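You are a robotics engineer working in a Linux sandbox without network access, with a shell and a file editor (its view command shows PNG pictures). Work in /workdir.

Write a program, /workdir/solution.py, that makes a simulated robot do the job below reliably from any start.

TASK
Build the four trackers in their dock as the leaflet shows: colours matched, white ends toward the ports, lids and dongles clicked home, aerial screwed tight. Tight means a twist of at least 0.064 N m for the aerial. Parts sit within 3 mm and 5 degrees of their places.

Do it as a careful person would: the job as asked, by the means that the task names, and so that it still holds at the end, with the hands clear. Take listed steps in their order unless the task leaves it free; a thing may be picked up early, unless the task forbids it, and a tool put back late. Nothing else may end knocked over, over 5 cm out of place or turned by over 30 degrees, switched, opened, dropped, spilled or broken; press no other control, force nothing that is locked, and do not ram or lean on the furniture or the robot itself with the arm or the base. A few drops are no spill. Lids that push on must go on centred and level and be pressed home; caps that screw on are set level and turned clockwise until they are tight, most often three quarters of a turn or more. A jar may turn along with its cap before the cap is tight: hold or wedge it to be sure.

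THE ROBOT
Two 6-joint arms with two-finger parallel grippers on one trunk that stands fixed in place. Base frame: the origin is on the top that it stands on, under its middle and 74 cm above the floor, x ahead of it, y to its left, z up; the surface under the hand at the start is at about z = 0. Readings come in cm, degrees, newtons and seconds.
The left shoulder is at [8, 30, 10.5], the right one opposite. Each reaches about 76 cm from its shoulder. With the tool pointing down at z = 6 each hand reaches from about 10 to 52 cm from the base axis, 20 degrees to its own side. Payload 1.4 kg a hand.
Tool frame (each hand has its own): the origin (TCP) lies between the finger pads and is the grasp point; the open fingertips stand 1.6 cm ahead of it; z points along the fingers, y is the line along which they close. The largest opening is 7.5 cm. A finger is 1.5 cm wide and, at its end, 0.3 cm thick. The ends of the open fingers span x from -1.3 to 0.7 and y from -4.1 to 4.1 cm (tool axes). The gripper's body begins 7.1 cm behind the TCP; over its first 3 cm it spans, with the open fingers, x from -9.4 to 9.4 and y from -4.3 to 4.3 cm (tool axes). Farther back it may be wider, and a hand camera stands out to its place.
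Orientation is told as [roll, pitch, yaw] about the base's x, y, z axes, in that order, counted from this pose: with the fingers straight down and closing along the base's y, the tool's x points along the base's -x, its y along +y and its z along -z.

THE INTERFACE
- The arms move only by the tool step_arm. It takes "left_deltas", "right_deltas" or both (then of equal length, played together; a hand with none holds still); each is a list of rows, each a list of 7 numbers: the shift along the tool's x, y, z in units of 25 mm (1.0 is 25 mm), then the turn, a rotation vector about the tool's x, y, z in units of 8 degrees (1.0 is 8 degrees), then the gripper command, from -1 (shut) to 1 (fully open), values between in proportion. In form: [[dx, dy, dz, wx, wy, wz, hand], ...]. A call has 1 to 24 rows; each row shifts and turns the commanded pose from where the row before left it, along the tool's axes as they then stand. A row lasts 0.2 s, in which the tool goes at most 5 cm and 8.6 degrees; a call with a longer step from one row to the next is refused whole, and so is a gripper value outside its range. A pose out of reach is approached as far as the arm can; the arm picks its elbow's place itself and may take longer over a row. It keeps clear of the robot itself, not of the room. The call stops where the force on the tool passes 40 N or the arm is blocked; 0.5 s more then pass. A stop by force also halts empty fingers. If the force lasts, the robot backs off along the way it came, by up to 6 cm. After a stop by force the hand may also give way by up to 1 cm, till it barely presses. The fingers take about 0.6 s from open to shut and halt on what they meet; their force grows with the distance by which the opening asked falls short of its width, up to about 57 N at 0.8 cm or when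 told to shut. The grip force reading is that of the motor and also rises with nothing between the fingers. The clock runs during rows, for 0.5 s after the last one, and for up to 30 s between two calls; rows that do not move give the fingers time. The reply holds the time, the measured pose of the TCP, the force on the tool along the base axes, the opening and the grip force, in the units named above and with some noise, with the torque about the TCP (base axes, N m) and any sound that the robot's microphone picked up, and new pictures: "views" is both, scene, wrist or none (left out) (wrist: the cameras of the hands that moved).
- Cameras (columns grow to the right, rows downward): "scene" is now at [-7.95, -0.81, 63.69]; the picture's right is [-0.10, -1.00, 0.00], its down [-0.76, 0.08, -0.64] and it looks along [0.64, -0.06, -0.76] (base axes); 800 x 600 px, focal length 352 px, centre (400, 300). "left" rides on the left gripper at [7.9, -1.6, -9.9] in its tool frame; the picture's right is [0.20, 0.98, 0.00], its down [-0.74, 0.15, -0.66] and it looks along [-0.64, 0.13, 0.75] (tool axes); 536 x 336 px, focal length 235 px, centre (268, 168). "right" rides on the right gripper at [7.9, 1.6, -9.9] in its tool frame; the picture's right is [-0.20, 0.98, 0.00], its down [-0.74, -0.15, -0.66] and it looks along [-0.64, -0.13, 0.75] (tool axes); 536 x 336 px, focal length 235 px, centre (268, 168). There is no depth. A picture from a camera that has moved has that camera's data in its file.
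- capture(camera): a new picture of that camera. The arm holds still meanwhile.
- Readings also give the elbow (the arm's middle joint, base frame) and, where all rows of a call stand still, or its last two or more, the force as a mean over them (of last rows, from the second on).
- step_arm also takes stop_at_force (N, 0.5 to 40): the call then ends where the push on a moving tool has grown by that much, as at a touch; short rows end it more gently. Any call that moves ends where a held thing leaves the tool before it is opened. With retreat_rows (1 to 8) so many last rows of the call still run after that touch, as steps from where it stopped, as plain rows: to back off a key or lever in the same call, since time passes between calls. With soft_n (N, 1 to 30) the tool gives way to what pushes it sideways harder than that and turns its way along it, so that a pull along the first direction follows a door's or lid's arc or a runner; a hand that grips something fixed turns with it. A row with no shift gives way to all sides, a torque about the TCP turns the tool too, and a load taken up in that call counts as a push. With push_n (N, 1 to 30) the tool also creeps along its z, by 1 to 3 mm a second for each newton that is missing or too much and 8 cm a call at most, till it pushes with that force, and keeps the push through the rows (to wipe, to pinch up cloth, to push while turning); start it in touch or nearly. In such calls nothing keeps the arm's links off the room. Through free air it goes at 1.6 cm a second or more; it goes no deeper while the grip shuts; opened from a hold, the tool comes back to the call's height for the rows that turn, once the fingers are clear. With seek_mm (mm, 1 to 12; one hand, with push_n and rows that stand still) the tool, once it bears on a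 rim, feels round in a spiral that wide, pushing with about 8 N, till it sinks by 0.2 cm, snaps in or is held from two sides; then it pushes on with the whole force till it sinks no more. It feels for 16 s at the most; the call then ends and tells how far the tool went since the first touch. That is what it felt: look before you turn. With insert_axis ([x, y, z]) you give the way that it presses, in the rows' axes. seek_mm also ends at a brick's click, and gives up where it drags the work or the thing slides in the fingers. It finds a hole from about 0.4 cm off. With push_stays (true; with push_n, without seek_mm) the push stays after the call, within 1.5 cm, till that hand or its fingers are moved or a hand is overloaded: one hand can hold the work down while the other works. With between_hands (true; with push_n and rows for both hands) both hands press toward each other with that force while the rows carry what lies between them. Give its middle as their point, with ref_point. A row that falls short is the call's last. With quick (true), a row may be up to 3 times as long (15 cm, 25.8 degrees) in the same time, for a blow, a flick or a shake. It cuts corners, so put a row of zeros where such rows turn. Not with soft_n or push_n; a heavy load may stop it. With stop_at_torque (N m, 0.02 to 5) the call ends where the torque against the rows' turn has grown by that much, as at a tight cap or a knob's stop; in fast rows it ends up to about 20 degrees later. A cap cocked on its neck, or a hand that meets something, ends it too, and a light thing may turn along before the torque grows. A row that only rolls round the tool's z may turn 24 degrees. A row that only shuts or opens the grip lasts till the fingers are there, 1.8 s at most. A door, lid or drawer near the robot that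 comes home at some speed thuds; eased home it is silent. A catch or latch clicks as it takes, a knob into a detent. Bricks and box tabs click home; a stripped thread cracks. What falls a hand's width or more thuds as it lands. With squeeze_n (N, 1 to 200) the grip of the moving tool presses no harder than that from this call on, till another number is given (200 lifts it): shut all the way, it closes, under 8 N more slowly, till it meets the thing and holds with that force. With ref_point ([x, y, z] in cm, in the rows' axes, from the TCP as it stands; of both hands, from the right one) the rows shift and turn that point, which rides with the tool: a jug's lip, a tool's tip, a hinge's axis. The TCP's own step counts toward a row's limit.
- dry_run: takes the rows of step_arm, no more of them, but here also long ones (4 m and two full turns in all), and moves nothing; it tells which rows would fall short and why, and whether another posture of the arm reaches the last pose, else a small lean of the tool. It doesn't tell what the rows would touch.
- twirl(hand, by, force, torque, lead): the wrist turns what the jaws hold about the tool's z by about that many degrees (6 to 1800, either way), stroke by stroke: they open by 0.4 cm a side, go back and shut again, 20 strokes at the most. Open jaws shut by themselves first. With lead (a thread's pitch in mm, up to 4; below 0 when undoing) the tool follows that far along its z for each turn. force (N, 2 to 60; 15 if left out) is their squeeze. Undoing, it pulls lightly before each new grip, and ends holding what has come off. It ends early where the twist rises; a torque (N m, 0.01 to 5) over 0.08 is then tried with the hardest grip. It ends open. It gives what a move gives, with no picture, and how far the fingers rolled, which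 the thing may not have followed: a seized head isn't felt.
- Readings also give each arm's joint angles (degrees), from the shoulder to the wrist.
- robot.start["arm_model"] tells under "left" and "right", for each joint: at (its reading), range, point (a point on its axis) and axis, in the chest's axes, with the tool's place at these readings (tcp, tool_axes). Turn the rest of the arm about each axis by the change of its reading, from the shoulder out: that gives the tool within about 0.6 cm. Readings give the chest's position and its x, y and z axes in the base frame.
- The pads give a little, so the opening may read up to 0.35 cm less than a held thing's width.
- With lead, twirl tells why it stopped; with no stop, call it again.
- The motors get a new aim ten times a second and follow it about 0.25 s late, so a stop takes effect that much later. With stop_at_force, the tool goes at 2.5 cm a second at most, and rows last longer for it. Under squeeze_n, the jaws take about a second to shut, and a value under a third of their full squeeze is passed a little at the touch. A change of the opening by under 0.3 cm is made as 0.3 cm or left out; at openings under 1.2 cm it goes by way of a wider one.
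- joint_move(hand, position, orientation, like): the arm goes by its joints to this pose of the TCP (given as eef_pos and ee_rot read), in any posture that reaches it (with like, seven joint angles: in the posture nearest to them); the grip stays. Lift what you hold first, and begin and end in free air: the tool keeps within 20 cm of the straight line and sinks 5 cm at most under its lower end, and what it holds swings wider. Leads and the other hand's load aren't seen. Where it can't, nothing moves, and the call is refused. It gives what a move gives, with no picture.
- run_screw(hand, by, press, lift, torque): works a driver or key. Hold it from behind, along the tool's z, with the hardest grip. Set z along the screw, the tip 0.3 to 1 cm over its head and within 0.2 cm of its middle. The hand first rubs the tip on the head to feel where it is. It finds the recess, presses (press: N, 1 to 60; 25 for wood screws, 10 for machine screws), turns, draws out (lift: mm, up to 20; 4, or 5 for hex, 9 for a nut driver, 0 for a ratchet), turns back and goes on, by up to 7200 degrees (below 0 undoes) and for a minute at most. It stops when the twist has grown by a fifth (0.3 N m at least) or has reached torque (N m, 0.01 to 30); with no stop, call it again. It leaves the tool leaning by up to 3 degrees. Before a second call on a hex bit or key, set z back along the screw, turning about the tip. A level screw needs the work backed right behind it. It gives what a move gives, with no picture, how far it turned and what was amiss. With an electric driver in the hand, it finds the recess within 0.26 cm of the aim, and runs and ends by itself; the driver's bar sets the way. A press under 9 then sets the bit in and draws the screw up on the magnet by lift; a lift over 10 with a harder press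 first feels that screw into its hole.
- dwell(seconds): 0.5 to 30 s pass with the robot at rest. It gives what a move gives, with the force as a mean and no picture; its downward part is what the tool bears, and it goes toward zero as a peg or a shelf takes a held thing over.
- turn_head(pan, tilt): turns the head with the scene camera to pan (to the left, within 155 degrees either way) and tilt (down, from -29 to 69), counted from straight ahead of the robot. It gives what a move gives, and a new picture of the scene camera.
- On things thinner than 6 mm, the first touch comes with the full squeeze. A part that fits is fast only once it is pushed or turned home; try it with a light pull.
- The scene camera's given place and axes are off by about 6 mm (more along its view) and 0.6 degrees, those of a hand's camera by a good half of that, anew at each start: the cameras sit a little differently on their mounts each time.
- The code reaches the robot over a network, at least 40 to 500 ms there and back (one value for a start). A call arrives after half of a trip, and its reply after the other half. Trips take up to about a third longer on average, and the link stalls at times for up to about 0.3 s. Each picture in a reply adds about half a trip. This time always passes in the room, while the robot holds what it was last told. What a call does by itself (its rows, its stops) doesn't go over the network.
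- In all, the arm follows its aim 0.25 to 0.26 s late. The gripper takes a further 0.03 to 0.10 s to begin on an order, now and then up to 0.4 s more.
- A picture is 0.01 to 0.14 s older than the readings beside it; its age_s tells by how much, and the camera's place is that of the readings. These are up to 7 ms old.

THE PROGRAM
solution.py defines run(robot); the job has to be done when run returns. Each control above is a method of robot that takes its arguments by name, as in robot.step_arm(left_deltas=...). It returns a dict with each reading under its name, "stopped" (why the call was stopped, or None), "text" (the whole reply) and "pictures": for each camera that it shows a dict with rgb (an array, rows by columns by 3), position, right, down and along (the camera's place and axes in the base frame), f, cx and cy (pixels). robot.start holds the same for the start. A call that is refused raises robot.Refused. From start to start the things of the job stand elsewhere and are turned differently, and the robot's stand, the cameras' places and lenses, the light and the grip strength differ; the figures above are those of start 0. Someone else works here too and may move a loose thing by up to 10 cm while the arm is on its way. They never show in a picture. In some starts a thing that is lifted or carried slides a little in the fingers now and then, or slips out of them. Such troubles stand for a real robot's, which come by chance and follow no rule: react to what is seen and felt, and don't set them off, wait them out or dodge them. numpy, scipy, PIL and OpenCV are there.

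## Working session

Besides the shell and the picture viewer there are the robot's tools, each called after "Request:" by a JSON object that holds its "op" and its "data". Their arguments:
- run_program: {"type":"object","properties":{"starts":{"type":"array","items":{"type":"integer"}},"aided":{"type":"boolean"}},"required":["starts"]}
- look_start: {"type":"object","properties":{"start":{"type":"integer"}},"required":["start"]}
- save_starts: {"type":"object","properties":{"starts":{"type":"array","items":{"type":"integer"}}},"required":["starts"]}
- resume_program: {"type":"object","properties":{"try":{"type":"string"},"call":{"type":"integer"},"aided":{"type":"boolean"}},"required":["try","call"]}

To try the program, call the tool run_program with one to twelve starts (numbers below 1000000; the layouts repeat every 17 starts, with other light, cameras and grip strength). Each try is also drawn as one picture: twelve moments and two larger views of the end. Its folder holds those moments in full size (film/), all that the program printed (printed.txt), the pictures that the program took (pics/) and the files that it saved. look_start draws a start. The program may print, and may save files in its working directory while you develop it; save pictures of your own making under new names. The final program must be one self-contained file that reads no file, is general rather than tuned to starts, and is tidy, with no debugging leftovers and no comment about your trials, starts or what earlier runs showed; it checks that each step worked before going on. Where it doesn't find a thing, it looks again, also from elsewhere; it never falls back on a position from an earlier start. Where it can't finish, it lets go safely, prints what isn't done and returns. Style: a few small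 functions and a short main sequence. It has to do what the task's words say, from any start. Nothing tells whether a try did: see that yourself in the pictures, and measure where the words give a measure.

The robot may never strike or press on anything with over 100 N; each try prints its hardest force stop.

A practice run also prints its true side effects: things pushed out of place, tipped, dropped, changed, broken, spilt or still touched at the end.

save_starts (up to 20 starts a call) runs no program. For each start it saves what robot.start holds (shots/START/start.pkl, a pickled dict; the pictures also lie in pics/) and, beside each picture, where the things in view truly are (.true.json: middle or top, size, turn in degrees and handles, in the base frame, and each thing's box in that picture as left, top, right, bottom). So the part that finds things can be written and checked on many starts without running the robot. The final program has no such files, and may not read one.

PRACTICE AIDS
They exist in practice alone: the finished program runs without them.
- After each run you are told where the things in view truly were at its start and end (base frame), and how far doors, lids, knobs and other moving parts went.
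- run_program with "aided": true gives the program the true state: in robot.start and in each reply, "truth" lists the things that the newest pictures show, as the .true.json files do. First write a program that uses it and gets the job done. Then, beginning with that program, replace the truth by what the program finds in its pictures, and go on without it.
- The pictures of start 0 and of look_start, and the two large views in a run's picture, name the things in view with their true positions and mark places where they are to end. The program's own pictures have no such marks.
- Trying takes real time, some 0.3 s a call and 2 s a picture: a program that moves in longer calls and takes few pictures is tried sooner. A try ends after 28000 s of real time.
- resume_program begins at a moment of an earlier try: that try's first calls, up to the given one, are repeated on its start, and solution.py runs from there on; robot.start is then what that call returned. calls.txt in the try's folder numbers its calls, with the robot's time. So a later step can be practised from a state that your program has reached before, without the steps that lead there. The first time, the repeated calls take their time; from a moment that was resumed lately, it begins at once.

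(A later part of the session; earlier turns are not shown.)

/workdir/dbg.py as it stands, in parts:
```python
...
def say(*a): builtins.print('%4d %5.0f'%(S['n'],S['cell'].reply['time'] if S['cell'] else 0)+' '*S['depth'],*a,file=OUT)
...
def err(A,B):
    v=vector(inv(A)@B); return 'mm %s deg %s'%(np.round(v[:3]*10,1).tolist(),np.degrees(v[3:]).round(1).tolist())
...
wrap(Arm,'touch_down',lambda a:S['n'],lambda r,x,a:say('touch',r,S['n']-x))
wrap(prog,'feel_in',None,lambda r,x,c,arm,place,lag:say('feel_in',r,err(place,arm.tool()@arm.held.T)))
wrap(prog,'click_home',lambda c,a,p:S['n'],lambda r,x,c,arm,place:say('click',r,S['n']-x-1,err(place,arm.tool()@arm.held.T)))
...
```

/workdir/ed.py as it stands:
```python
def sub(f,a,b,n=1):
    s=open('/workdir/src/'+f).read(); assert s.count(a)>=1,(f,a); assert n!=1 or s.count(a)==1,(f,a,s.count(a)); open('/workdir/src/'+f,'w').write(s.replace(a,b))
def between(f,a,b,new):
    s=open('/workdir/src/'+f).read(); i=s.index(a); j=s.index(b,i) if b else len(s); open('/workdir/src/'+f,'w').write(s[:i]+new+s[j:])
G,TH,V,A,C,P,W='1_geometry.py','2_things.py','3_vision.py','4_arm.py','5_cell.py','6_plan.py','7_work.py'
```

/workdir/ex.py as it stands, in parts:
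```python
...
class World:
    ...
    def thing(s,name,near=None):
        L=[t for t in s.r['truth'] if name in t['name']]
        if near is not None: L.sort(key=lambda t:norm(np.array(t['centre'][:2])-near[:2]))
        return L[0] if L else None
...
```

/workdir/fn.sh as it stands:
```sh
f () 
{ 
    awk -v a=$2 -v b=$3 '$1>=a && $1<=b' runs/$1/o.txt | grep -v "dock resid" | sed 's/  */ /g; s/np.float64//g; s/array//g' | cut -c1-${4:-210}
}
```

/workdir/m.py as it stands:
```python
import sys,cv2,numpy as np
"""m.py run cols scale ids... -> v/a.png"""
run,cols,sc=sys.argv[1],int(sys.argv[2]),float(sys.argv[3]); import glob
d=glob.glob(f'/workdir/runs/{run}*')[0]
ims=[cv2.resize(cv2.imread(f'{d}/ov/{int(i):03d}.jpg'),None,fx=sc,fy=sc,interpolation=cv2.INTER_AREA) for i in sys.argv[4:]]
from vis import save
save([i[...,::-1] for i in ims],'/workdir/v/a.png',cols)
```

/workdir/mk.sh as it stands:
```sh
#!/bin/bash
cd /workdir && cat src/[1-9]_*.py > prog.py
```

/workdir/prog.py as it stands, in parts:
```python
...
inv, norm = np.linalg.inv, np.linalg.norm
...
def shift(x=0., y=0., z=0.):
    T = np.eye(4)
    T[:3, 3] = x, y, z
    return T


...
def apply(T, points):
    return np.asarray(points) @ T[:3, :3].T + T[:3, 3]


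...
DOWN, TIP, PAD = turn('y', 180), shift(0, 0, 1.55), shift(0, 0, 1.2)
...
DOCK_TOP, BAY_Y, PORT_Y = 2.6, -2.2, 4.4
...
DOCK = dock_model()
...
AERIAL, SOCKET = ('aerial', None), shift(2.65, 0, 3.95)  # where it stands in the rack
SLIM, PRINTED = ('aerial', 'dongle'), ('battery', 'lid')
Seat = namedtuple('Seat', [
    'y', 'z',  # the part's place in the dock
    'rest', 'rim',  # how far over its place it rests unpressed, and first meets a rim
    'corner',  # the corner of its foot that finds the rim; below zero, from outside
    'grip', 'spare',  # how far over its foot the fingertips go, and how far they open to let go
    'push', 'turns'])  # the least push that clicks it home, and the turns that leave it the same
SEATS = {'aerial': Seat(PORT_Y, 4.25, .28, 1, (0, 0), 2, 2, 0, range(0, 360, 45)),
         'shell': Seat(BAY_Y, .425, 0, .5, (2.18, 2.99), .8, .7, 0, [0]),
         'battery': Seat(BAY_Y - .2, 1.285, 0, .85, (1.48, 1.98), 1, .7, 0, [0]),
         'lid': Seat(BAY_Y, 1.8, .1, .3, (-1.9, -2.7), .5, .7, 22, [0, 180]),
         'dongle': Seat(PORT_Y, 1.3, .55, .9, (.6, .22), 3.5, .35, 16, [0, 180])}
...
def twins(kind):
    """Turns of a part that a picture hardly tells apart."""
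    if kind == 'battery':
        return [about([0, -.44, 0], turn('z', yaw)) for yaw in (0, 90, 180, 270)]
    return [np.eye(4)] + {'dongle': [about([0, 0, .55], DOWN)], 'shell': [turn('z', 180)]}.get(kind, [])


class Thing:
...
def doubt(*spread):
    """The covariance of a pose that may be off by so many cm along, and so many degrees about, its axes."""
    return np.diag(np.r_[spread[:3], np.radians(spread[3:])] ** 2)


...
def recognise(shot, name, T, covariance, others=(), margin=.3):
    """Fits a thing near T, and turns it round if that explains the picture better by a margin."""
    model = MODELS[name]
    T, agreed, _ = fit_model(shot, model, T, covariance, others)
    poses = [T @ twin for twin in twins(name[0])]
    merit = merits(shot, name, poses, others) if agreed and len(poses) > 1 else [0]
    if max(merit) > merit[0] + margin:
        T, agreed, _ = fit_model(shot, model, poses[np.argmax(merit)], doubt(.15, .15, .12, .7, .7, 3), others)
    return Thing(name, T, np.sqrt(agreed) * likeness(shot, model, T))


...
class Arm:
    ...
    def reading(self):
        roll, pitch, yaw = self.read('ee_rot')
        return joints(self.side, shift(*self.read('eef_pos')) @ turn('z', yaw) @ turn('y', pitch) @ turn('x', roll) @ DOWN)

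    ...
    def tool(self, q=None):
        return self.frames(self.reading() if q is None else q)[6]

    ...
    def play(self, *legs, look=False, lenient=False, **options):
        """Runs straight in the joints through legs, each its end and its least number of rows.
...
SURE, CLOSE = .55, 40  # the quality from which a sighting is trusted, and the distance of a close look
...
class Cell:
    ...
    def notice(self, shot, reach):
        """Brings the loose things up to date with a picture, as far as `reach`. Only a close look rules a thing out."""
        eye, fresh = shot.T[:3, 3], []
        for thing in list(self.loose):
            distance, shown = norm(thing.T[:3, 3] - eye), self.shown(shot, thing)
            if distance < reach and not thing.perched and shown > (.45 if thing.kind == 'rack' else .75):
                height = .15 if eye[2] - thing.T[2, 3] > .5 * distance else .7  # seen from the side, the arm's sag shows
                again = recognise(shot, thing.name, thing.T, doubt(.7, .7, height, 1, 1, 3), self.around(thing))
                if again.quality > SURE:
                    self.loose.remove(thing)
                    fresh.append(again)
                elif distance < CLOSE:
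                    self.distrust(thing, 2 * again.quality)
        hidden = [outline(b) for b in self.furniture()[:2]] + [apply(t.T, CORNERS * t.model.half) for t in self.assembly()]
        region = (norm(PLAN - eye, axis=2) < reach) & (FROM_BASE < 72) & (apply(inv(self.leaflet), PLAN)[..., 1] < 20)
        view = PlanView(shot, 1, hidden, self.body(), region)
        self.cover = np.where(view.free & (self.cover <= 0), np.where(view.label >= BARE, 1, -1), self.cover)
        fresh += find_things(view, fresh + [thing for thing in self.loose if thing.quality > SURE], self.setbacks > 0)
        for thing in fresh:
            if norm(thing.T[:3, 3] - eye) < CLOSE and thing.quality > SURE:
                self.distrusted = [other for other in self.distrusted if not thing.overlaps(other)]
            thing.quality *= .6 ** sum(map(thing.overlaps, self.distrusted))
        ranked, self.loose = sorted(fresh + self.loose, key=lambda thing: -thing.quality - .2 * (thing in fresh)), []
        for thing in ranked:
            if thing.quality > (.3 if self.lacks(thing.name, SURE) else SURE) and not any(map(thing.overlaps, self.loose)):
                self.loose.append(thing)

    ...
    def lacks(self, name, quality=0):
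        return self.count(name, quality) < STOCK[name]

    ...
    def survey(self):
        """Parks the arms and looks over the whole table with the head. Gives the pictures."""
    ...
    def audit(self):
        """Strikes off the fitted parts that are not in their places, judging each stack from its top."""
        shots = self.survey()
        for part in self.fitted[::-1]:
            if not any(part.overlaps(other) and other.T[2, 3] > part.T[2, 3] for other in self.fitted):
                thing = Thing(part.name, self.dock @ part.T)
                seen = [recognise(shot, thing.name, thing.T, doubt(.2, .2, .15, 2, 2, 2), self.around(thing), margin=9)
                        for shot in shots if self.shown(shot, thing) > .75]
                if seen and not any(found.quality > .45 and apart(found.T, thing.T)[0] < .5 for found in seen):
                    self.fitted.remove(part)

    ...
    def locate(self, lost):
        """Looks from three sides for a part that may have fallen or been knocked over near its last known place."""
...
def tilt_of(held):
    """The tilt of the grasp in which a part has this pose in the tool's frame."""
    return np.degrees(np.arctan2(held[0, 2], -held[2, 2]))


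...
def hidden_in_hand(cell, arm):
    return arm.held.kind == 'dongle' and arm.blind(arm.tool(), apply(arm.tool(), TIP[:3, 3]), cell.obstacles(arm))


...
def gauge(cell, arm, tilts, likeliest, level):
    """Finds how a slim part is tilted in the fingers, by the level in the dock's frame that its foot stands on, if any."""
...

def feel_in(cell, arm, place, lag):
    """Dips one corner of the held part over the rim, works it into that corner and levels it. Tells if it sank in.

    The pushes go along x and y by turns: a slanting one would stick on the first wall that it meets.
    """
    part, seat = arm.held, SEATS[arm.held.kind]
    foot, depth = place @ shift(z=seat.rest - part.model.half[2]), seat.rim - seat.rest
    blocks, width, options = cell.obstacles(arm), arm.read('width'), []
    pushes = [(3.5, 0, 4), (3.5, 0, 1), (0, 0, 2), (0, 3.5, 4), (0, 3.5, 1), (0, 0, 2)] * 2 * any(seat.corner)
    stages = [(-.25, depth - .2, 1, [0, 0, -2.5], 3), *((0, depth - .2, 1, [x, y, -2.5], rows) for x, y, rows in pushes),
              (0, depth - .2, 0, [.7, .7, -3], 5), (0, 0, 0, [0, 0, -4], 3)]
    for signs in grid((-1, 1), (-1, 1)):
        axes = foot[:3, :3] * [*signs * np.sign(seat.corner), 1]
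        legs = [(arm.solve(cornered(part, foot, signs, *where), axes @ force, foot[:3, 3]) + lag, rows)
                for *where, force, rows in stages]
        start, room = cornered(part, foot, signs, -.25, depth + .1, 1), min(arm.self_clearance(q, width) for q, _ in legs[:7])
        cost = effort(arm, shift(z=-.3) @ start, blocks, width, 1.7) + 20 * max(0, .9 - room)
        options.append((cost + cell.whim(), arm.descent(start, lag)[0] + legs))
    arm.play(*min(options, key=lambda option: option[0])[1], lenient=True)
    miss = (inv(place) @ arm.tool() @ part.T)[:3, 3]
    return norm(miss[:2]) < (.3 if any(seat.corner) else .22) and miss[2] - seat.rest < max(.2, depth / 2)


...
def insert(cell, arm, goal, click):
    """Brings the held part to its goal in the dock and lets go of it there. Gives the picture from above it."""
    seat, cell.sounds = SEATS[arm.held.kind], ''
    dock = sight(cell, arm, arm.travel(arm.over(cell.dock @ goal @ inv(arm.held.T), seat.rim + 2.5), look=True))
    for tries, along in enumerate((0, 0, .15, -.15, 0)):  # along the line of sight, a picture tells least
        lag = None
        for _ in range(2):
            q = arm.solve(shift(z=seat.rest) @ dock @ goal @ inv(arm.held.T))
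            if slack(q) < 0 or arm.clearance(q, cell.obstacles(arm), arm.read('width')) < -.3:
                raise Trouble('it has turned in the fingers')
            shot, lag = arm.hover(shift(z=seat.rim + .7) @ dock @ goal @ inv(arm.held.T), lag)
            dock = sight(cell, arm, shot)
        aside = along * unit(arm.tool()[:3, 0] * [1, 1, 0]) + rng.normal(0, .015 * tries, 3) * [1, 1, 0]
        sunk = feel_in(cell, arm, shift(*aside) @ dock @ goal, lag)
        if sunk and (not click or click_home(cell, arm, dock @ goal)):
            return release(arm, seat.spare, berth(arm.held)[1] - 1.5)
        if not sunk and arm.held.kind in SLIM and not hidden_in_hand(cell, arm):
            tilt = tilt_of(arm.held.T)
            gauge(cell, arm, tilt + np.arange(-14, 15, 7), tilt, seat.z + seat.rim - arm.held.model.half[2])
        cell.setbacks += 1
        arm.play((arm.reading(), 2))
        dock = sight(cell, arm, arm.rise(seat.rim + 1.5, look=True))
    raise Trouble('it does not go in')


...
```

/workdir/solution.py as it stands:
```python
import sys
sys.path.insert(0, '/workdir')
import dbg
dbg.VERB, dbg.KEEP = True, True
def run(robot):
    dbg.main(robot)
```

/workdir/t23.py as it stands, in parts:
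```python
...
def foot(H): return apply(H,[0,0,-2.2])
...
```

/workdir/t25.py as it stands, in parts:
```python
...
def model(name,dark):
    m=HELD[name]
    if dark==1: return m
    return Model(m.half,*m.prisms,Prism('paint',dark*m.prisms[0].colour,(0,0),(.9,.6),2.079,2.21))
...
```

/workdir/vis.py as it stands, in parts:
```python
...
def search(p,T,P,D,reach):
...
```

```bash
cd /workdir && cat > e1.py <<'EOF'
from ed import *
sub(TH, "Seat(PORT_Y, 4.25, .28, 1, (0, 0)", "Seat(PORT_Y, 4.25, .28, .76, (0, 0)")
sub(W, "(0, 3.5, 1), (0, 0, 2)] * 2 * any(seat.corner)", "(0, 3.5, 1), (0, 0, 2)] * 2")
sub(W, "axes = foot[:3, :3] * [*signs * np.sign(seat.corner), 1]", "axes = foot[:3, :3] * [*signs * np.copysign(1, seat.corner), 1]")
sub(W, '''        if not sunk and arm.held.kind in SLIM and not hidden_in_hand(cell, arm):
            tilt = tilt_of(arm.held.T)
            gauge(cell, arm, tilt + np.arange(-14, 15, 7), tilt, seat.z + seat.rim - arm.held.model.half[2])
''', '''        if not sunk and arm.held.kind == 'dongle' and not hidden_in_hand(cell, arm):
            tilt, plug = tilt_of(arm.held.T), apply(inv(dock) @ arm.tool() @ arm.held.T, [0, 0, -2.2])
            if all(abs(plug[:2]) < DOCK.half[:2] - .4):
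                gauge(cell, arm, tilt + np.arange(-14, 15, 7), tilt, 0)
''')
sub(V, '''    poses = [T @ twin for twin in twins(name[0])]
    T = poses[sum(''', '''    poses = [T @ twin for twin in twins(name[0]) + [DOWN] * (name == AERIAL)]
    T = poses[sum(''')
sub(C, '''self.setbacks > 0)
''', '''self.setbacks > 0)
        for rack in [thing for thing in fresh if thing.kind == 'rack' and self.lacks(AERIAL, SURE)]:
            fresh.append(recognise(shot, AERIAL, rack.T @ SOCKET, doubt(.3, .3, .2, 1, 1, 3), [(rack.model, rack.T)]))
''')
sub(C, '''                self.survey()
            elif search or''', '''                self.survey()
            elif search in (5, 9):
                lost = [thing.T for thing in self.distrusted if thing.name == name and search == 5]
                self.locate(Thing(name, [self.dock, *lost][-1]))
            elif search or''')
EOF
python3 e1.py && ./mk.sh && cat res.sh && sed -n 150,200p dbg.py; ls runs/064_start262/ck
```

```text
#!/bin/bash
# res.sh run call [stop-condition]
cat > /workdir/solution.py <<EOT
import sys
sys.path.insert(0, '/workdir')
import dbg
dbg.VERB, dbg.KEEP = True, True
dbg.STOP=lambda c,n: ${3:-False}
def run(robot):
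    dbg.main(robot,'/workdir/runs/$1/ck/$2.pkl')
EOT
    for t,u in zip(c.loose,loose): t.perched=len(u)>3 and u[3]
    for a in arms:
        x=Arm.__new__(Arm); x.__dict__.update(a,cell=c,balls=hand_balls(a['name'])); c.arms.append(x)
    S['cell']=c; return c
VERB,KEEP,STOP=False,False,None
def main(robot,resume=None,first=None):
    try:
        if resume:
            c=restore(robot,resume); prog.get_ready=lambda cell:None; C=prog.Cell
            class Fake(C):
                def __new__(k,r): return c
            prog.Cell=Fake; c.tight=bool(c.fitted)
            if first: first(c)
        prog.run(robot)
    except SystemExit: pass
    except Exception: pr(traceback.format_exc()[-900:])
    say('END real %.0fs'%(time.time()-S['t0'])); builtins.print('calls',S['n'],'fitted',len(S['cell'].fitted),'real %.0fs'%(time.time()-S['t0']))
101.pkl
135.pkl
170.pkl
202.pkl
235.pkl
266.pkl
297.pkl
329.pkl
39.pkl
68.pkl
```

```bash
cd /workdir && ./res.sh 064_start262 68 "n[0]=='shell'"
```

```text
(no output)
```

Request:
{"op": "resume_program", "data": {"try": "064_start262", "call": 68, "aided": true}}

```text
start 262: the program ran to its end; ended at 566 s after 62 calls; force stops 0; side effects: none; picture: runs/065_start262/film.png
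truly, at the start (base frame, cm): charging dock middle [31.2, -10.2, 1.8], turned 137.0 degrees; red tracker shell middle [-4.4, 11.1, 1.0], turned -16.0 degrees; battery middle [12.4, 4.6, 0.8], turned -175.0 degrees; yellow tracker shell middle [32.6, -30.1, 1.0], turned 62.0 degrees; battery middle [6.3, 11.8, 0.8], turned -157.0 degrees; green tracker shell middle [19.9, 18.1, 1.0], turned -126.0 degrees; battery middle [-1.5, -9.1, 0.8], turned -32.0 degrees; blue tracker shell middle [13.5, -19.3, 1.0], turned -139.0 degrees; battery middle [45.2, -5.5, 0.8], turned -73.0 degrees; tracker lid middle [48.6, -34.4, 0.7], turned -48.0 degrees; red dongle middle [47.2, -20.7, 0.6], turned -134.0 degrees; tracker lid middle [38.2, -46.1, 0.7], turned -114.0 degrees; yellow dongle middle [65.1, -25.3, 0.6], turned 102.0 degrees; tracker lid middle [31.5, 7.3, 0.7], turned -132.0 degrees; green dongle middle [28.9, -37.8, 0.6], turned -162.0 degrees; tracker lid middle [54.8, -17.8, 0.7], turned 43.0 degrees
truly, at the end (base frame, cm): charging dock middle [31.2, -10.2, 1.8], turned 137.0 degrees; red tracker shell middle [-4.4, 11.1, 1.0], turned -16.0 degrees; battery middle [12.4, 4.6, 0.8], turned -175.0 degrees; yellow tracker shell middle [32.6, -30.1, 1.0], turned 62.0 degrees; battery middle [6.3, 11.8, 0.8], turned -157.0 degrees; green tracker shell middle [19.9, 18.1, 1.0], turned -126.0 degrees; battery middle [-1.5, -9.1, 0.8], turned -32.0 degrees; blue tracker shell middle [13.5, -19.3, 1.0], turned -139.0 degrees; battery middle [45.2, -5.5, 0.8], turned -73.0 degrees; tracker lid middle [48.6, -34.4, 0.7], turned -48.0 degrees; red dongle middle [47.2, -20.7, 0.6], turned -134.0 degrees; tracker lid middle [38.2, -46.1, 0.7], turned -114.0 degrees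; tracker lid middle [31.5, 7.3, 0.7], turned -132.0 degrees; green dongle middle [28.9, -37.8, 0.6], turned -162.0 degrees; tracker lid middle [54.8, -17.8, 0.7], turned 43.0 degrees; blue dongle middle [47.7, -47.3, 0.6], turned 157.0 degrees
calls 130 fitted 1 real 178s
```

```bash
cd /workdir && grep -v "dock resid\|explore\|notice\|survey" runs/065_start262/o.txt | cut -c1-210 | sed 's/  */ /g'
```

```text
 68 264 === install ('aerial', None) 0.0 real 64s
 79 313 FALLEN 4.2s ('aerial', None) merit 0.45 perched [ 24.08 -10.8 3.4 ] up [-1. 0. 0.] from [-7. -0.] no truth im4 im5 im6
 79 313 plan 0.0s right ('aerial', None) [ 24.1 -10.8 3.4] q0.70 yaw 180 tilt 40 40 cost 20.0 ASIDE [19.5 6. ] up [-1. 0. 0.]->[0. 0. 1.]
 81 324 straddle q0.70 mm [0.1, 0.7, -0.6] deg [0.4, -0.1, -0.1] im8
 82 327 land True 0 open 5.9 mm [0.5, 0.1, 0.8] deg [0.0, 0.1, -0.1] z/cmd -0.2/-3.4/1N
 82 327 straddle moved mm [0.1, 0.7, -0.6] deg [0.4, -0.1, -0.1] no truth landed mm [0.5, 0.1, 0.8] deg [0.0, 0.1, -0.1]
 84 331 took w 1.49 of 1.52 40.8
 84 331 set down [19.5 6. 4.25]
 89 344 plan 0.4s right ('aerial', None) [19.5 6. 4.2] q1.00 yaw 270 tilt 0 0 cost 0.1 [0. 4.4] 
 91 352 straddle q0.68 mm [0.2, 0.1, 0.2] deg [0.1, -0.0, -0.0] im10
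 92 355 land True 0 open 5.9 mm [-0.2, 1.5, -0.7] deg [-0.2, 0.1, -0.3] z/cmd 0.8/-4.5/-0N
 92 355 straddle moved mm [0.2, 0.1, 0.2] deg [0.1, -0.0, -0.0] no truth landed mm [-0.2, 1.5, -0.7] deg [-0.2, 0.1, -0.3]
 94 359 took w 1.49 of 1.52 42.0
 95 365 sight 0.95 mm [0.0, -0.4, 0.2] deg [0.2, -0.1, -0.0] im11 
 96 368 sight 0.82 mm [-0.0, -0.0, 0.0] deg [-0.1, 0.0, -0.0] im12 
 97 371 sight 0.82 mm [-0.0, 0.0, -0.0] deg [-0.1, -0.0, -0.0] im13 
 99 382 feel_in True mm [0.6, -1.0, 2.6] deg [-0.7, -0.1, 0.1]
 102 387 INSPECT ('aerial', None) ok agreed 0.84 mm [-0.2, -1.2, 0.8] deg [0.1, -0.1, 0.0] no truth im14
 102 387 tighten
 104 396 straddle q0.83 mm [-1.4, -0.4, 0.2] deg [-0.1, -0.1, -0.0] im15
 105 399 land True 0 open 5.9 mm [-0.4, 0.7, -1.1] deg [-0.3, -0.1, -0.0] z/cmd 1.1/-3.4/0N
 105 399 straddle moved mm [-1.4, -0.4, 0.2] deg [-0.1, -0.1, -0.0] no truth landed mm [-0.4, 0.7, -1.1] deg [-0.3, -0.1, -0.0]
 106 442 > twirl None ['fingers rolled: 600.0', 'strokes: 4'] {}
 106 442 anchor: tool off command mm [2.3, 1.7, -1.0] deg [0.0, -0.5, 58.9] lean 0.1
 111 452 straddle q0.80 mm [-0.9, -0.3, 0.3] deg [-0.0, -0.1, 0.0] im16
 112 455 land True 0 open 5.9 mm [0.2, 0.5, 0.5] deg [0.0, 0.0, -0.0] z/cmd -0.5/-3.3/-0N
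 112 455 straddle moved mm [-0.9, -0.3, 0.3] deg [-0.0, -0.1, 0.0] no truth landed mm [0.2, 0.5, 0.5] deg [0.0, 0.0, -0.0]
 113 505 > twirl the twist at the wrist rose to the torque asked for ['fingers rolled: 486.0', 'strokes: 5', 'stopped: the twist at the wrist rose to the torque asked for'] {}
 113 505 anchor: tool off command mm [0.4, 2.9, 2.0] deg [0.1, -0.4, -92.0] lean 0.4
 118 516 straddle q0.68 mm [-0.6, 0.2, -0.2] deg [-0.2, 0.1, -0.0] im17
 119 519 land True 0 open 5.9 mm [-1.0, 0.9, -0.9] deg [0.0, 0.0, 0.0] z/cmd 0.9/-2.3/0N
 119 519 straddle moved mm [-0.6, 0.2, -0.2] deg [-0.2, 0.1, -0.0] no truth landed mm [-1.0, 0.9, -0.9] deg [0.0, 0.0, 0.0]
 120 534 > twirl the twist at the wrist rose to the torque asked for ['fingers rolled: 6.0', 'strokes: 2', 'stopped: the twist at the wrist rose to the torque asked for'] {}
 120 534 anchor: tool off command mm [-0.3, 0.3, -0.8] deg [0.5, 0.1, 10.0] lean 0.7
 125 543 straddle q0.66 mm [-0.4, -0.0, -0.3] deg [-0.3, 0.1, -0.0] im18
 126 546 land True 0 open 5.9 mm [-0.4, 0.2, -0.7] deg [0.0, -0.1, 0.0] z/cmd 0.7/-2.9/1N
 126 546 straddle moved mm [-0.4, -0.0, -0.3] deg [-0.3, 0.1, -0.0] no truth landed mm [-0.4, 0.2, -0.7] deg [0.0, -0.1, 0.0]
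 127 561 > twirl the twist at the wrist rose to the torque asked for ['fingers rolled: 0.0', 'strokes: 2', 'stopped: the twist at the wrist rose to the torque asked for'] {}
 127 561 anchor: tool off command mm [-0.8, 0.7, -0.9] deg [0.2, -0.2, 18.0] lean 0.1
 130 565 === install ('shell', 'green') 3.5 real 178s
 130 565 END real 178s
```

```bash
cd /workdir && cat > an.sh <<'EOF'
#!/bin/bash
# an.sh RUN : anomalies
for d in /workdir/runs/$1*; do echo "== $(basename $d)"; awk '/=== install/{p=$5 $6} /!! |feel_in False|LOW|land False|ASTRAY|> step_arm|wander|dock not seen|click False|touch False|FALLEN|SLID/{ if($0~/snap/ && $0!~/robot|reach/) next; s=$0; gsub(/ +/," ",s); gsub(/[(),\x27]/,"",p); print p, substr(s,1,'${2:-110}')} /explore;/{e++} END{print "explores",e+0}' $d/o.txt; done
EOF
chmod +x an.sh; ./an.sh 064_start258; ./an.sh 064_start267; ./an.sh 064_start27; ./an.sh 064_start256
```

```text
== 064_start258
aerialNone  41 163 feel_in False mm [-2.3, 0.3, 3.7] deg [-0.3, 0.7, 0.3]
aerialNone  47 177 > step_arm None ["right hand out of reach, approached as far as the arm can: row 10 (row 10: the arm w
aerialNone  48 178 feel_in False mm [-0.6, -0.2, 11.2] deg [-0.1, -0.3, 0.0]
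aerialNone  54 193 > step_arm None ["right hand out of reach, approached as far as the arm can: row 17 (row 17: the arm w
aerialNone  55 194 feel_in False mm [-0.1, 0.4, 10.4] deg [0.3, -0.3, 0.2]
aerialNone  61 209 feel_in False mm [1.9, -0.6, 8.7] deg [-0.0, -0.6, 0.4]
shellyellow  119 448 wander 0.5s [[76.0, 55.0, 31.0, 80.0, 76.0, -48.0], [94.0, -31.0, 72.0, 82.0, 91.0, 25.0], [159.0, -1
shellyellow  126 472 wander 0.6s [[136.0, 19.0, 96.0, 68.0, 121.0, 106.0], [143.0, -16.0, 95.0, 51.0, 93.0, 68.0], [140.0,
batteryNone  221 747 wander 0.1s [[0.0, -25.0, 76.0, 65.0, 90.0, 0.0], [143.0, -44.0, 93.0, 73.0, 80.0, -37.0], [129.0, -1
batteryNone  224 759 !! straddle it is not under the hand
batteryNone  224 759 !! take it is not under the hand
batteryNone  224 759 !! install it is not under the hand
batteryNone  227 764 wander 0.2s [[130.0, -16.0, 120.0, 73.0, 99.0, -90.0], [134.0, -36.0, 123.0, 68.0, 83.0, -63.0], [0.0
batteryNone  230 778 wander 0.3s [[67.0, 4.0, 120.0, 76.0, 68.0, 1.0], [71.0, -6.0, 113.0, 69.0, 71.0, -7.0], [74.0, -31.0
batteryNone  232 786 wander 0.1s [[135.0, -35.0, 124.0, 81.0, 101.0, -108.0], [107.0, -37.0, 110.0, 67.0, 138.0, 36.0], [1
batteryNone  234 796 dock not seen im73
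batteryNone  234 796 dock not seen im74
batteryNone  234 796 FALLEN 6.2s ('battery', None) merit 0.39 table [4.14 8.88 0.79] up [0. 0. 1.] from [5. 0.] true-est [
lidNone  286 968 click False 4 mm [1.9, 1.8, 2.5] deg [-0.7, 0.2, -0.6]
lidNone  297 998 click False 4 mm [0.9, 2.9, 2.3] deg [-1.5, 0.3, 0.4]
explores 0
== 064_start267
dongleyellow  371 1161 !! straddle it is not under the hand
dongleyellow  371 1161 !! take it is not under the hand
dongleyellow  371 1161 !! install it is not under the hand
dongleyellow  379 1188 FALLEN 7.9s ('dongle', 'yellow') merit 0.81 table [ 37.88 -38.91 0.59] up [ 0. -1. 0.] from [0. 0.] 
explores 7
== 064_start270
shellyellow  86 408 feel_in False mm [-0.1, 1.9, 5.2] deg [0.6, -0.2, -0.0]
lidNone  229 781 click False 4 mm [-2.2, 4.5, 2.2] deg [-0.1, -0.6, -0.2]
dongleyellow  301 931 wander 0.1s [[54.0, -6.0, 125.0, 73.0, 81.0, 35.0], [61.0, -25.0, 102.0, 84.0, 73.0, 51.0], [14.0, -2
dongleyellow  311 960 click False 4 mm [2.1, -4.2, 8.9] deg [-0.8, 0.0, 0.2]
dongleyellow  322 986 click False 4 mm [3.2, -4.2, 8.9] deg [-0.3, -0.0, 0.1]
dongleyellow  328 1005 feel_in False mm [1.3, -1.3, 7.7] deg [-0.1, -0.4, 0.0]
explores 0
== 064_start271
lidNone  204 709 feel_in False mm [4.5, 0.2, 1.3] deg [-0.0, -2.0, 0.1]
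lidNone  224 760 sight 0.43 LOW mm [0.0, -0.0, 0.0] deg [-0.0, -0.0, -0.0] true-est in dock [-0.3, -0.3, -0.0] tilt 1/
lidNone  257 842 land False 5 open 7.5 mm [-2.7, -0.4, -2.6] deg [0.0, -0.1, -0.1] z/cmd -2.1/1.3/1N -2.2/3.0/0N -2.1/
donglegreen  336 1015 feel_in False mm [-1.3, -4.0, 8.1] deg [-0.7, -0.5, 0.1]
explores 4
== 064_start256
shellred  129 469 feel_in False mm [-0.7, 3.3, 2.7] deg [1.3, -0.1, -0.3]
batteryNone  145 510 sight 0.41 LOW mm [0.0, -0.0, 0.0] deg [0.0, -0.0, -0.0] true-est in dock [0.2, -1.3, 3.2] tilt 0/0 i
batteryNone  146 513 sight 0.39 LOW mm [0.0, -0.0, 0.0] deg [0.0, -0.0, -0.0] true-est in dock [-0.2, -1.7, 2.4] tilt 0/0 
batteryNone  147 515 sight 0.42 LOW mm [0.0, -0.0, 0.0] deg [0.0, -0.0, -0.0] true-est in dock [-0.1, -1.1, 2.7] tilt 1/0 
donglered  382 1075 feel_in False mm [-0.7, -2.1, 7.9] deg [-0.6, 0.3, 0.5]
explores 0
```

```bash
cd /workdir && . ./fn.sh; f 064_start270 301 336 175; f 064_start258 280 304 150;  f 064_start267 369 371 175
```

```text
 301 931 wander 0.1s [[54.0, -6.0, 125.0, 73.0, 81.0, 35.0], [61.0, -25.0, 102.0, 84.0, 73.0, 51.0], [14.0, -24.0, 108.0, 79.0, 100.0, -1.0], [12.0, -3.0, 119.0, 81.0, 93.0, -
 302 936 sight 0.89 mm [0.1, -0.5, -0.1] deg [-0.3, -0.1, -0.0] true-est in dock [0.7, -0.3, 0.7] tilt 2/1 im93 
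 303 938 sight 1.00 mm [-0.1, -0.0, 0.0] deg [-0.2, 0.1, 0.0] true-est in dock [0.0, 0.3, 0.6] tilt 1/1 im94 
 304 941 sight 1.00 mm [-0.0, -0.0, 0.0] deg [-0.2, 0.1, -0.0] true-est in dock [0.9, 0.4, 0.8] tilt 1/1 im95 
 306 952 feel_in True mm [1.0, -1.3, 7.4] deg [-0.8, -0.2, 0.3]
 311 960 click False 4 mm [2.1, -4.2, 8.9] deg [-0.8, 0.0, 0.2]
 313 962 sight 1.00 mm [0.1, 0.0, -0.0] deg [0.4, -0.0, -0.0] true-est in dock [0.7, 0.4, 0.0] tilt 0/1 im96 
 314 965 sight 0.86 mm [-0.0, -0.0, 0.0] deg [-0.1, 0.1, 0.0] true-est in dock [0.8, 0.2, 0.2] tilt 1/1 im97 
 315 967 sight 1.00 mm [-0.0, -0.1, 0.0] deg [-0.5, 0.1, 0.0] true-est in dock [0.5, -0.0, 0.5] tilt 1/0 im98 
 317 978 feel_in True mm [1.1, -1.5, 7.4] deg [-0.5, -0.2, 0.1]
 322 986 click False 4 mm [3.2, -4.2, 8.9] deg [-0.3, -0.0, 0.1]
 324 989 sight 1.00 mm [0.1, 0.0, -0.0] deg [0.4, -0.1, -0.0] true-est in dock [0.5, -0.3, 1.0] tilt 1/1 im99 
 325 991 sight 1.00 mm [-0.1, 0.0, 0.0] deg [-0.1, 0.1, -0.0] true-est in dock [0.8, -0.2, 1.1] tilt 1/0 im100 
 326 994 sight 1.00 mm [-0.0, -0.1, 0.0] deg [-0.4, 0.1, 0.0] true-est in dock [0.3, 0.1, 1.0] tilt 1/1 im101 
 328 1005 feel_in False mm [1.3, -1.3, 7.7] deg [-0.1, -0.4, 0.0]
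 329 1006 gauge 1.00 mm [-0.1, 0.1, -0.1] deg [0.1, -0.1, 0.1] true-est in dock [0.0, 0.5, 0.6] tilt 1/1 im102 held [-0.27 0.01 2.91] tilt 17
 331 1008 sight 1.00 mm [0.1, 0.1, -0.0] deg [0.5, -0.1, 0.0] true-est in dock [0.1, -0.3, 1.0] tilt 1/1 im103 
 332 1011 sight 1.00 mm [-0.1, -0.0, 0.0] deg [-0.1, 0.1, -0.0] true-est in dock [0.3, 0.3, 1.0] tilt 1/0 im104 
 333 1014 sight 1.00 mm [-0.0, 0.0, 0.0] deg [-0.2, 0.0, -0.0] true-est in dock [0.4, -0.2, 1.1] tilt 1/0 im105 
 335 1025 feel_in True mm [-0.2, -0.7, 3.9] deg [-0.1, 0.9, -0.3]
 281 959 feel_in True mm [1.4, 0.8, 2.6] deg [-0.6, 0.2, -0.4]
 286 968 click False 4 mm [1.9, 1.8, 2.5] deg [-0.7, 0.2, -0.6]
 288 971 sight 1.00 mm [0.0, -0.0, 0.1] deg [-0.0, 0.1, 0.1] true-est in dock [0.4, -0.1, -0.4] tilt 1/1 im95 
 289 974 sight 0.95 mm [0.0, 0.0, 0.1] deg [-0.1, 0.1, 0.0] true-est in dock [0.6, -0.1, -1.0] tilt 1/0 im96 
 290 977 sight 0.96 mm [0.0, -0.0, 0.0] deg [-0.1, 0.1, 0.0] true-est in dock [0.9, 0.2, -1.0] tilt 1/0 im97 
 292 988 feel_in True mm [1.0, 0.9, 2.4] deg [-1.0, 0.2, 0.2]
 297 998 click False 4 mm [0.9, 2.9, 2.3] deg [-1.5, 0.3, 0.4]
 299 1000 sight 0.98 mm [-0.0, 0.0, -0.0] deg [-0.0, -0.4, 0.0] true-est in dock [0.6, -0.4, -0.8] tilt 2/2 im98 
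 300 1003 sight 0.91 mm [-0.0, 0.0, 0.0] deg [-0.0, 0.0, -0.0] true-est in dock [-0.2, 0.2, -0.3] tilt 1/0 im99 
 301 1006 sight 0.92 mm [0.0, -0.0, -0.1] deg [-0.0, -0.3, -0.0] true-est in dock [0.5, 0.4, -0.2] tilt 1/0 im100 
 303 1017 feel_in True mm [-0.1, 1.0, 0.5] deg [-0.2, -0.2, 0.1]
 304 1019 > step_arm None ['heard: snap'] {'right': [-1.5, 3.2, 21.2]}
 370 1158 notice im111 gone [] new []
 371 1161 straddle q0.23 mm [-0.4, 0.2, -1.5] deg [-0.0, -0.8, -0.0] im112
 371 1161 !! straddle it is not under the hand
 371 1161 !! take it is not under the hand
 371 1161 !! install it is not under the hand
 371 1161 PRINT Trying again: it is not under the hand.
 371 1161 recover
```

```bash
cd /workdir && cat > t53.py <<'EOF'
import re,glob,sys,collections,numpy as np
D=collections.defaultdict(list)
for f in sorted(sum((glob.glob(f'runs/{r}*/o.txt') for r in sys.argv[1:]),[])):
    kind=None; last=None
    for l in open(f):
        m=re.search(r"=== install \('(\w+)'",l)
        if m: kind=m.group(1)
        m=re.search(r"feel_in (\w+) mm \[(.*?)\]",l)
        if m:
            last=[m.group(1)=='True',*eval(m.group(2)),None]; D[kind].append(last)
        m=re.search(r" click (\w+) ",l)
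        if m: last[4]=m.group(1)=='True'
        if 'INSPECT' in l and last[4] is None: last[4]=' ok ' in l
for k,L in D.items():
    ok=np.array([r[1:4] for r in L if r[4]]); print(k,len(L),'ok',len(ok),'z pct',np.percentile(ok[:,2],[0,5,50,90,97,100]).round(1),'lat',np.percentile(np.hypot(ok[:,0],ok[:,1]),[50,90,97,100]).round(1))
    print('  falseTrue',[tuple(r[1:4]) for r in L if r[4] is False])
    print('  False',*sorted([tuple(r[1:4]) for r in L if not r[0]],key=lambda r:np.hypot(r[0],r[1])))
EOF
python3 t53.py 057 059 060 064
```

```text
aerial 31 ok 23 z pct [0.6 1.3 2.6 3.8 4.2 4.5] lat [1.1 1.8 1.9 1.9]
  falseTrue [(-1.6, 2.3, 3.7), (-0.3, -1.5, 6.2)]
  False (-0.1, 0.4, 10.4) (-0.6, -0.2, 11.2) (-1.0, 1.4, 7.5) (-0.5, -1.7, 7.6) (1.9, -0.6, 8.7) (-2.3, 0.3, 3.7)
shell 97 ok 92 z pct [-1.7 -1.4 -0.7  0.6  1.5  2. ] lat [0.8 1.5 2.  2.9]
  falseTrue []
  False (-0.1, 1.9, 5.2) (0.7, 2.0, 3.9) (-0.9, 2.3, 4.2) (-0.7, 3.3, 2.7) (-0.5, -3.9, 2.6)
battery 100 ok 92 z pct [-1.9 -1.7 -0.1  1.7  2.6  4. ] lat [1.2 1.9 2.3 2.6]
  falseTrue []
  False (-5.3, 0.2, 6.7) (-5.5, 1.0, 6.2) (-6.4, 3.3, 4.1) (2.4, -6.8, 6.7) (-7.1, -6.4, 4.2) (3.9, 9.6, 5.8) (-7.5, -7.2, 4.4) (3.0, 13.2, 5.7)
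lid 107 ok 92 z pct [-0.9 -0.5  0.2  0.7  0.9  1.1] lat [1.1 1.8 2.  2.3]
  falseTrue [(-1.4, -0.5, 2.1), (-1.4, 0.4, 2.1), (1.3, -0.1, 2.1), (-0.9, -2.0, 2.6), (1.2, 1.6, 1.6), (-3.0, 0.5, 2.3), (1.1, 1.3, 2.2), (1.9, 1.6, 1.9), (1.0, -1.1, 2.5), (1.4, 0.8, 2.6), (1.0, 0.9, 2.4), (-0.4, 2.3, 1.5)]
  False (4.5, 0.2, 1.3) (-1.7, 4.4, 1.3) (4.5, -2.4, 3.1)
dongle 150 ok 92 z pct [3.4 3.9 5.4 6.3 6.7 7. ] lat [1.  2.  2.5 2.7]
  falseTrue [(-2.4, -1.2, 6.4), (-1.8, -1.2, 6.3), (-1.1, -0.8, 6.0), (0.5, 2.0, 5.5), (-0.0, 1.8, 4.8), (0.5, 0.4, 2.5), (2.2, 1.8, 1.7), (1.5, -1.0, -1.1), (0.8, -1.5, 6.6), (1.3, -1.2, 7.0), (2.1, 0.1, 5.6), (1.0, -1.3, 7.4), (1.1, -1.5, 7.4)]
  False (-0.7, -0.3, 9.2) (0.3, 0.8, 9.4) (-0.5, -0.7, 8.2) (0.6, 0.7, 8.8) (-0.1, 1.0, 9.8) (-0.5, -1.1, 9.6) (-0.2, -1.4, 9.2) (1.1, 1.0, 9.1) (1.1, -1.0, 9.0) (-1.0, 1.1, 17.1) (1.1, -1.1, 9.4) (-1.2, -1.0, 8.5) (1.3, 1.0, 9.9) (-1.7, 0.5, 10.4) (1.3, -1.3, 7.7) (-0.1, -2.0, 8.2) (-0.7, -2.1, 7.9) (-1.8, -1.3, 8.4) (1.9, 1.6, 14.5) (-2.5, -0.5, 11.1) (2.0, -1.7, 10.0) (-2.5, 0.8, 12.0) (-0.6, 2.6, 8.8) (2.4, -1.3, 9.5) (0.9, -2.8, 9.8) (-2.2, 2.1, 10.3) (0.4, -3.6, 9.0) (-3.6, -1.0, 5.6) (-1.3, -4.0, 8.1) (1.6, 4.2, 9.5) (0.6, -5.4, 6.6) (-0.5, -5.5, 9.2) (5.4, -4.0, 6.2) (3.5, 8.3, 7.4) (1.9, -9.4, 9.7) (-9.8, -0.3, 8.9) (-5.2, -8.9, 7.8) (4.8, -9.8, 8.4) (-11.2, -1.7, 9.6) (0.1, -11.7, 7.6) (0.1, -13.6, 8.2) (3.3, 18.4, -0.8) (3.7, 18.5, -1.7) (-4.5, -18.7, 3.5) (13.7, -17.6, 12.9)
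```

```bash
cd /workdir && cat > e1.py <<'EOF'
from ed import *
sub(TH, "Seat(BAY_Y, 1.8, .1, .3, (-1.9", "Seat(BAY_Y, 1.8, .03, .25, (-1.9")
sub(W, "def feel_in(cell, arm, place, lag):", "def feel_in(cell, arm, place, lag, push):")
sub(W, "and levels it. Tells if it sank in.", "and levels it. Gives its offset then.")
sub(W, "pushes = [(3.5, 0, 4), (3.5, 0, 1), (0, 0, 2), (0, 3.5, 4), (0, 3.5, 1), (0, 0, 2)] * 2", "pushes = [(push, 0, 4), (push, 0, 1), (0, 0, 2), (0, push, 4), (0, push, 1), (0, 0, 2)] * 2")
sub(W, '''    miss = (inv(place) @ arm.tool() @ part.T)[:3, 3]
    return norm(miss[:2]) < (.3 if any(seat.corner) else .22) and miss[2] - seat.rest < max(.2, depth / 2)
''', '''    offset = (inv(place) @ arm.tool() @ part.T)[:3, 3]
    return norm(offset[:2]), offset[2]
''')
sub(W, "seat, cell.sounds = SEATS[arm.held.kind], ''", "seat, push, cell.sounds = SEATS[arm.held.kind], 3.5, ''")
sub(W, '''        sunk = feel_in(cell, arm, shift(*aside) @ dock @ goal, lag)
''', '''        astray, height = feel_in(cell, arm, shift(*aside) @ dock @ goal, lag, push)
        sunk = astray < (.3 if any(seat.corner) else .24) and height < (seat.rest + seat.rim) / 2 + .04 * tries * click
''')
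sub(W, '''        cell.setbacks += 1
        arm.play((arm.reading(), 2))
''', '''        cell.setbacks, push = cell.setbacks + 1, push + (.8 if astray < .35 else -.4)
        arm.play((arm.reading(), 2))
''')
sub('dbg.py', "lambda r,x,c,arm,place,lag:say('feel_in',r,err(place,arm.tool()@arm.held.T))", "lambda r,x,c,arm,place,lag,push:say('feel_in',r[0]<.3 and r[1]<(SEATS[arm.held.kind].rest+SEATS[arm.held.kind].rim)/2,err(place,arm.tool()@arm.held.T),'push %.1f'%push)")
EOF
python3 e1.py && ./mk.sh && python3 m.py 064_start267 2 0.7 111 112 && cp v/a.png v/b.png && python3 m.py 064_start256 2 0.7 $(grep "LOW" runs/064_start256/o.txt | grep -o "im[0-9]*" | tr -d im | head -2) && python3 -c "
import cv2,numpy as np
cv2.imwrite('v/a.png',np.vstack([cv2.imread('v/b.png'),cv2.imread('v/a.png')]))"
```

```text
Traceback (most recent call last):
  File "/workdir/e1.py", line 21, in <module>
    sub('dbg.py', "lambda r,x,c,arm,place,lag:say('feel_in',r,err(place,arm.tool()@arm.held.T))", "lambda r,x,c,arm,place,lag,push:say('feel_in',r[0]<.3 and r[1]<(SEATS[arm.held.kind].rest+SEATS[arm.held.kind].rim)/2,err(place,arm.tool()@arm.held.T),'push %.1f'%push)")
    ~~~^^^^^^^^^^^^^^^^^^^^^^^^^^^^^^^^^^^^^^^^^^^^^^^^^^^^^^^^^^^^^^^^^^^^^^^^^^^^^^^^^^^^^^^^^^^^^^^^^^^^^^^^^^^^^^^^^^^^^^^^^^^^^^^^^^^^^^^^^^^^^^^^^^^^^^^^^^^^^^^^^^^^^^^^^^^^^^^^^^^^^^^^^^^^^^^^^^^^^^^^^^^^^^^^^^^^^^^^^^^^^^^^^^^^^^^^^^^^^^^^^^^^^^^^^^^^^^^^^^^^^^
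  File "/workdir/ed.py", line 2, in sub
    s=open('/workdir/src/'+f).read(); assert s.count(a)>=1,(f,a); assert n!=1 or s.count(a)==1,(f,a,s.count(a)); open('/workdir/src/'+f,'w').write(s.replace(a,b))
      ~~~~^^^^^^^^^^^^^^^^^^^
FileNotFoundError: [Errno 2] No such file or directory: '/workdir/src/dbg.py'
```

View /workdir/v/a.png

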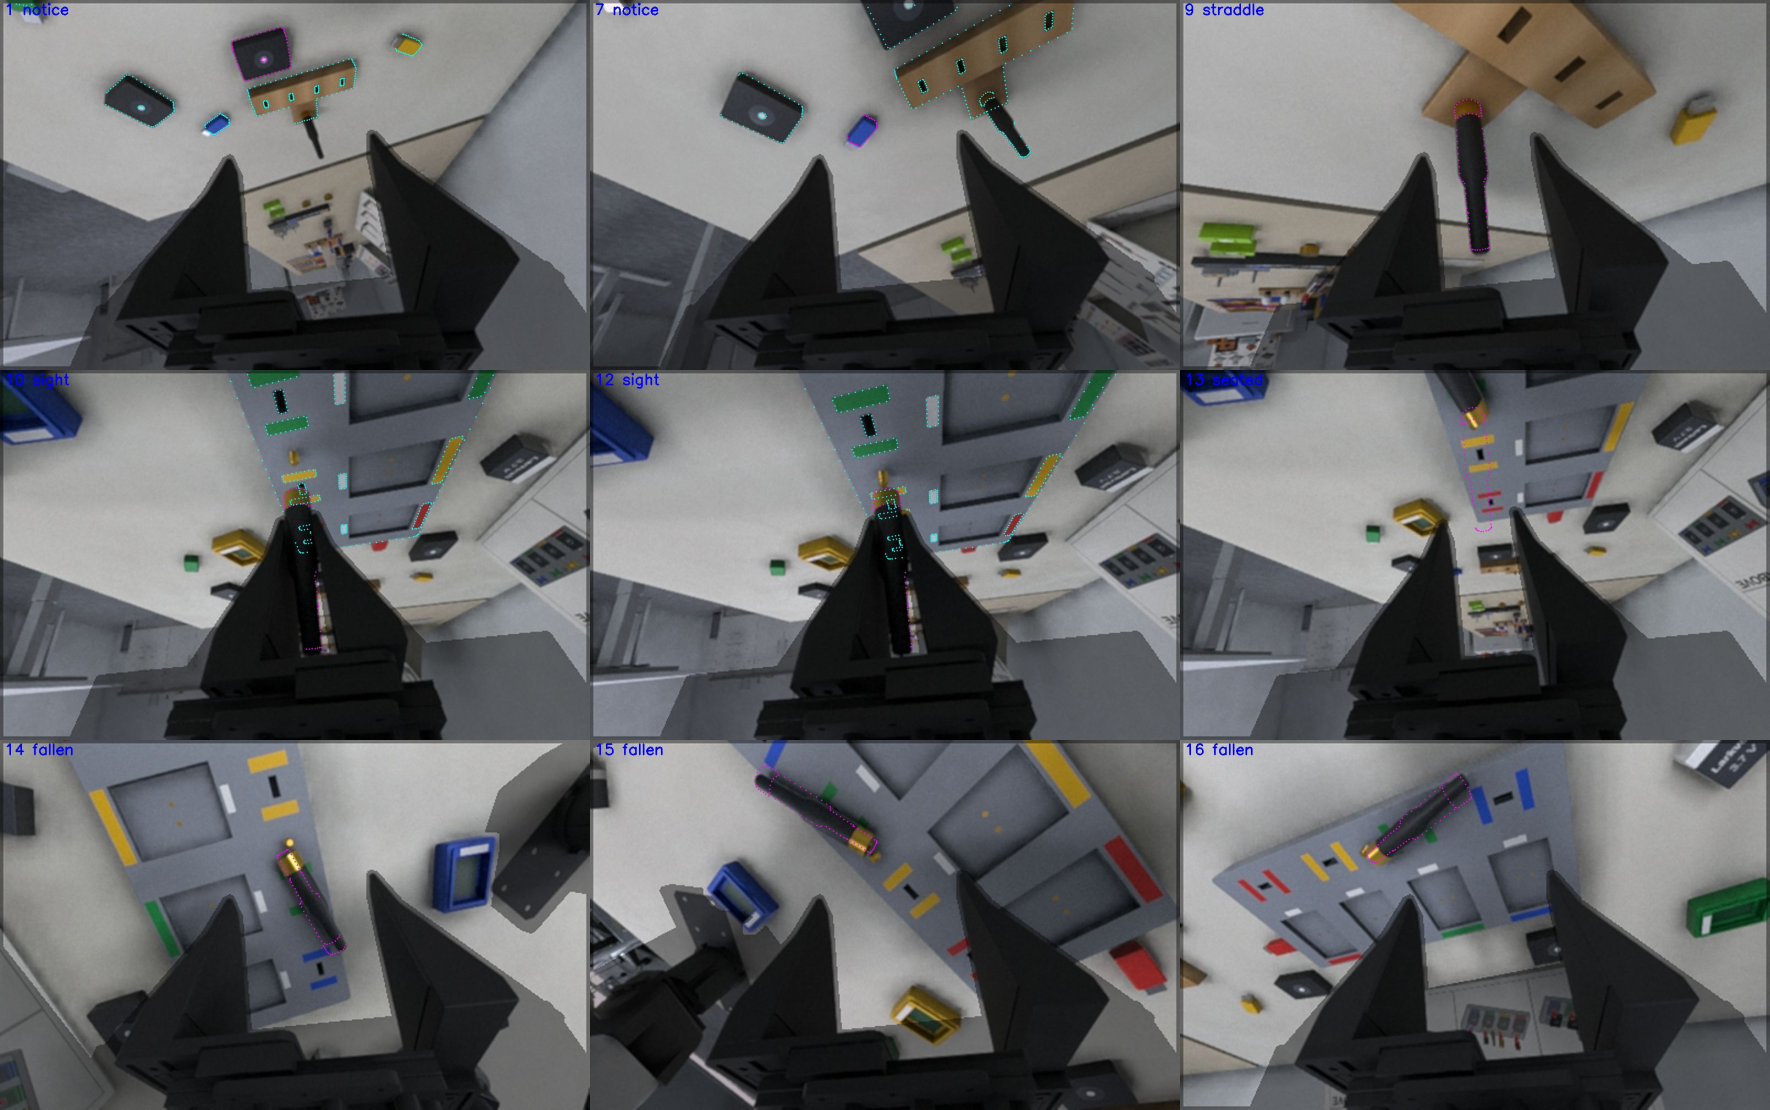

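```bash
cd /workdir && cat > e1.py <<'EOF'
from ed import *
sub('../dbg.py', "lambda r,x,c,arm,place,lag:say('feel_in',r,err(place,arm.tool()@arm.held.T))", "lambda r,x,c,arm,place,lag,push:say('feel_in',r[0]<.3 and r[1]<(SEATS[arm.held.kind].rest+SEATS[arm.held.kind].rim)/2,err(place,arm.tool()@arm.held.T),'push %.1f'%push)")
EOF
python3 e1.py && ./mk.sh && python3 m.py 064_start267 2 0.55 111 112 && cp v/a.png v/b.png && python3 m.py 064_start256 2 0.55 $(grep "LOW" runs/064_start256/o.txt | grep -o "im[0-9]*" | tr -d im | head -2) && python3 -c "
import cv2,numpy as np
cv2.imwrite('v/a.png',np.vstack([cv2.imread('v/b.png'),cv2.imread('v/a.png')]))" && echo ok
```

```text
ok
```

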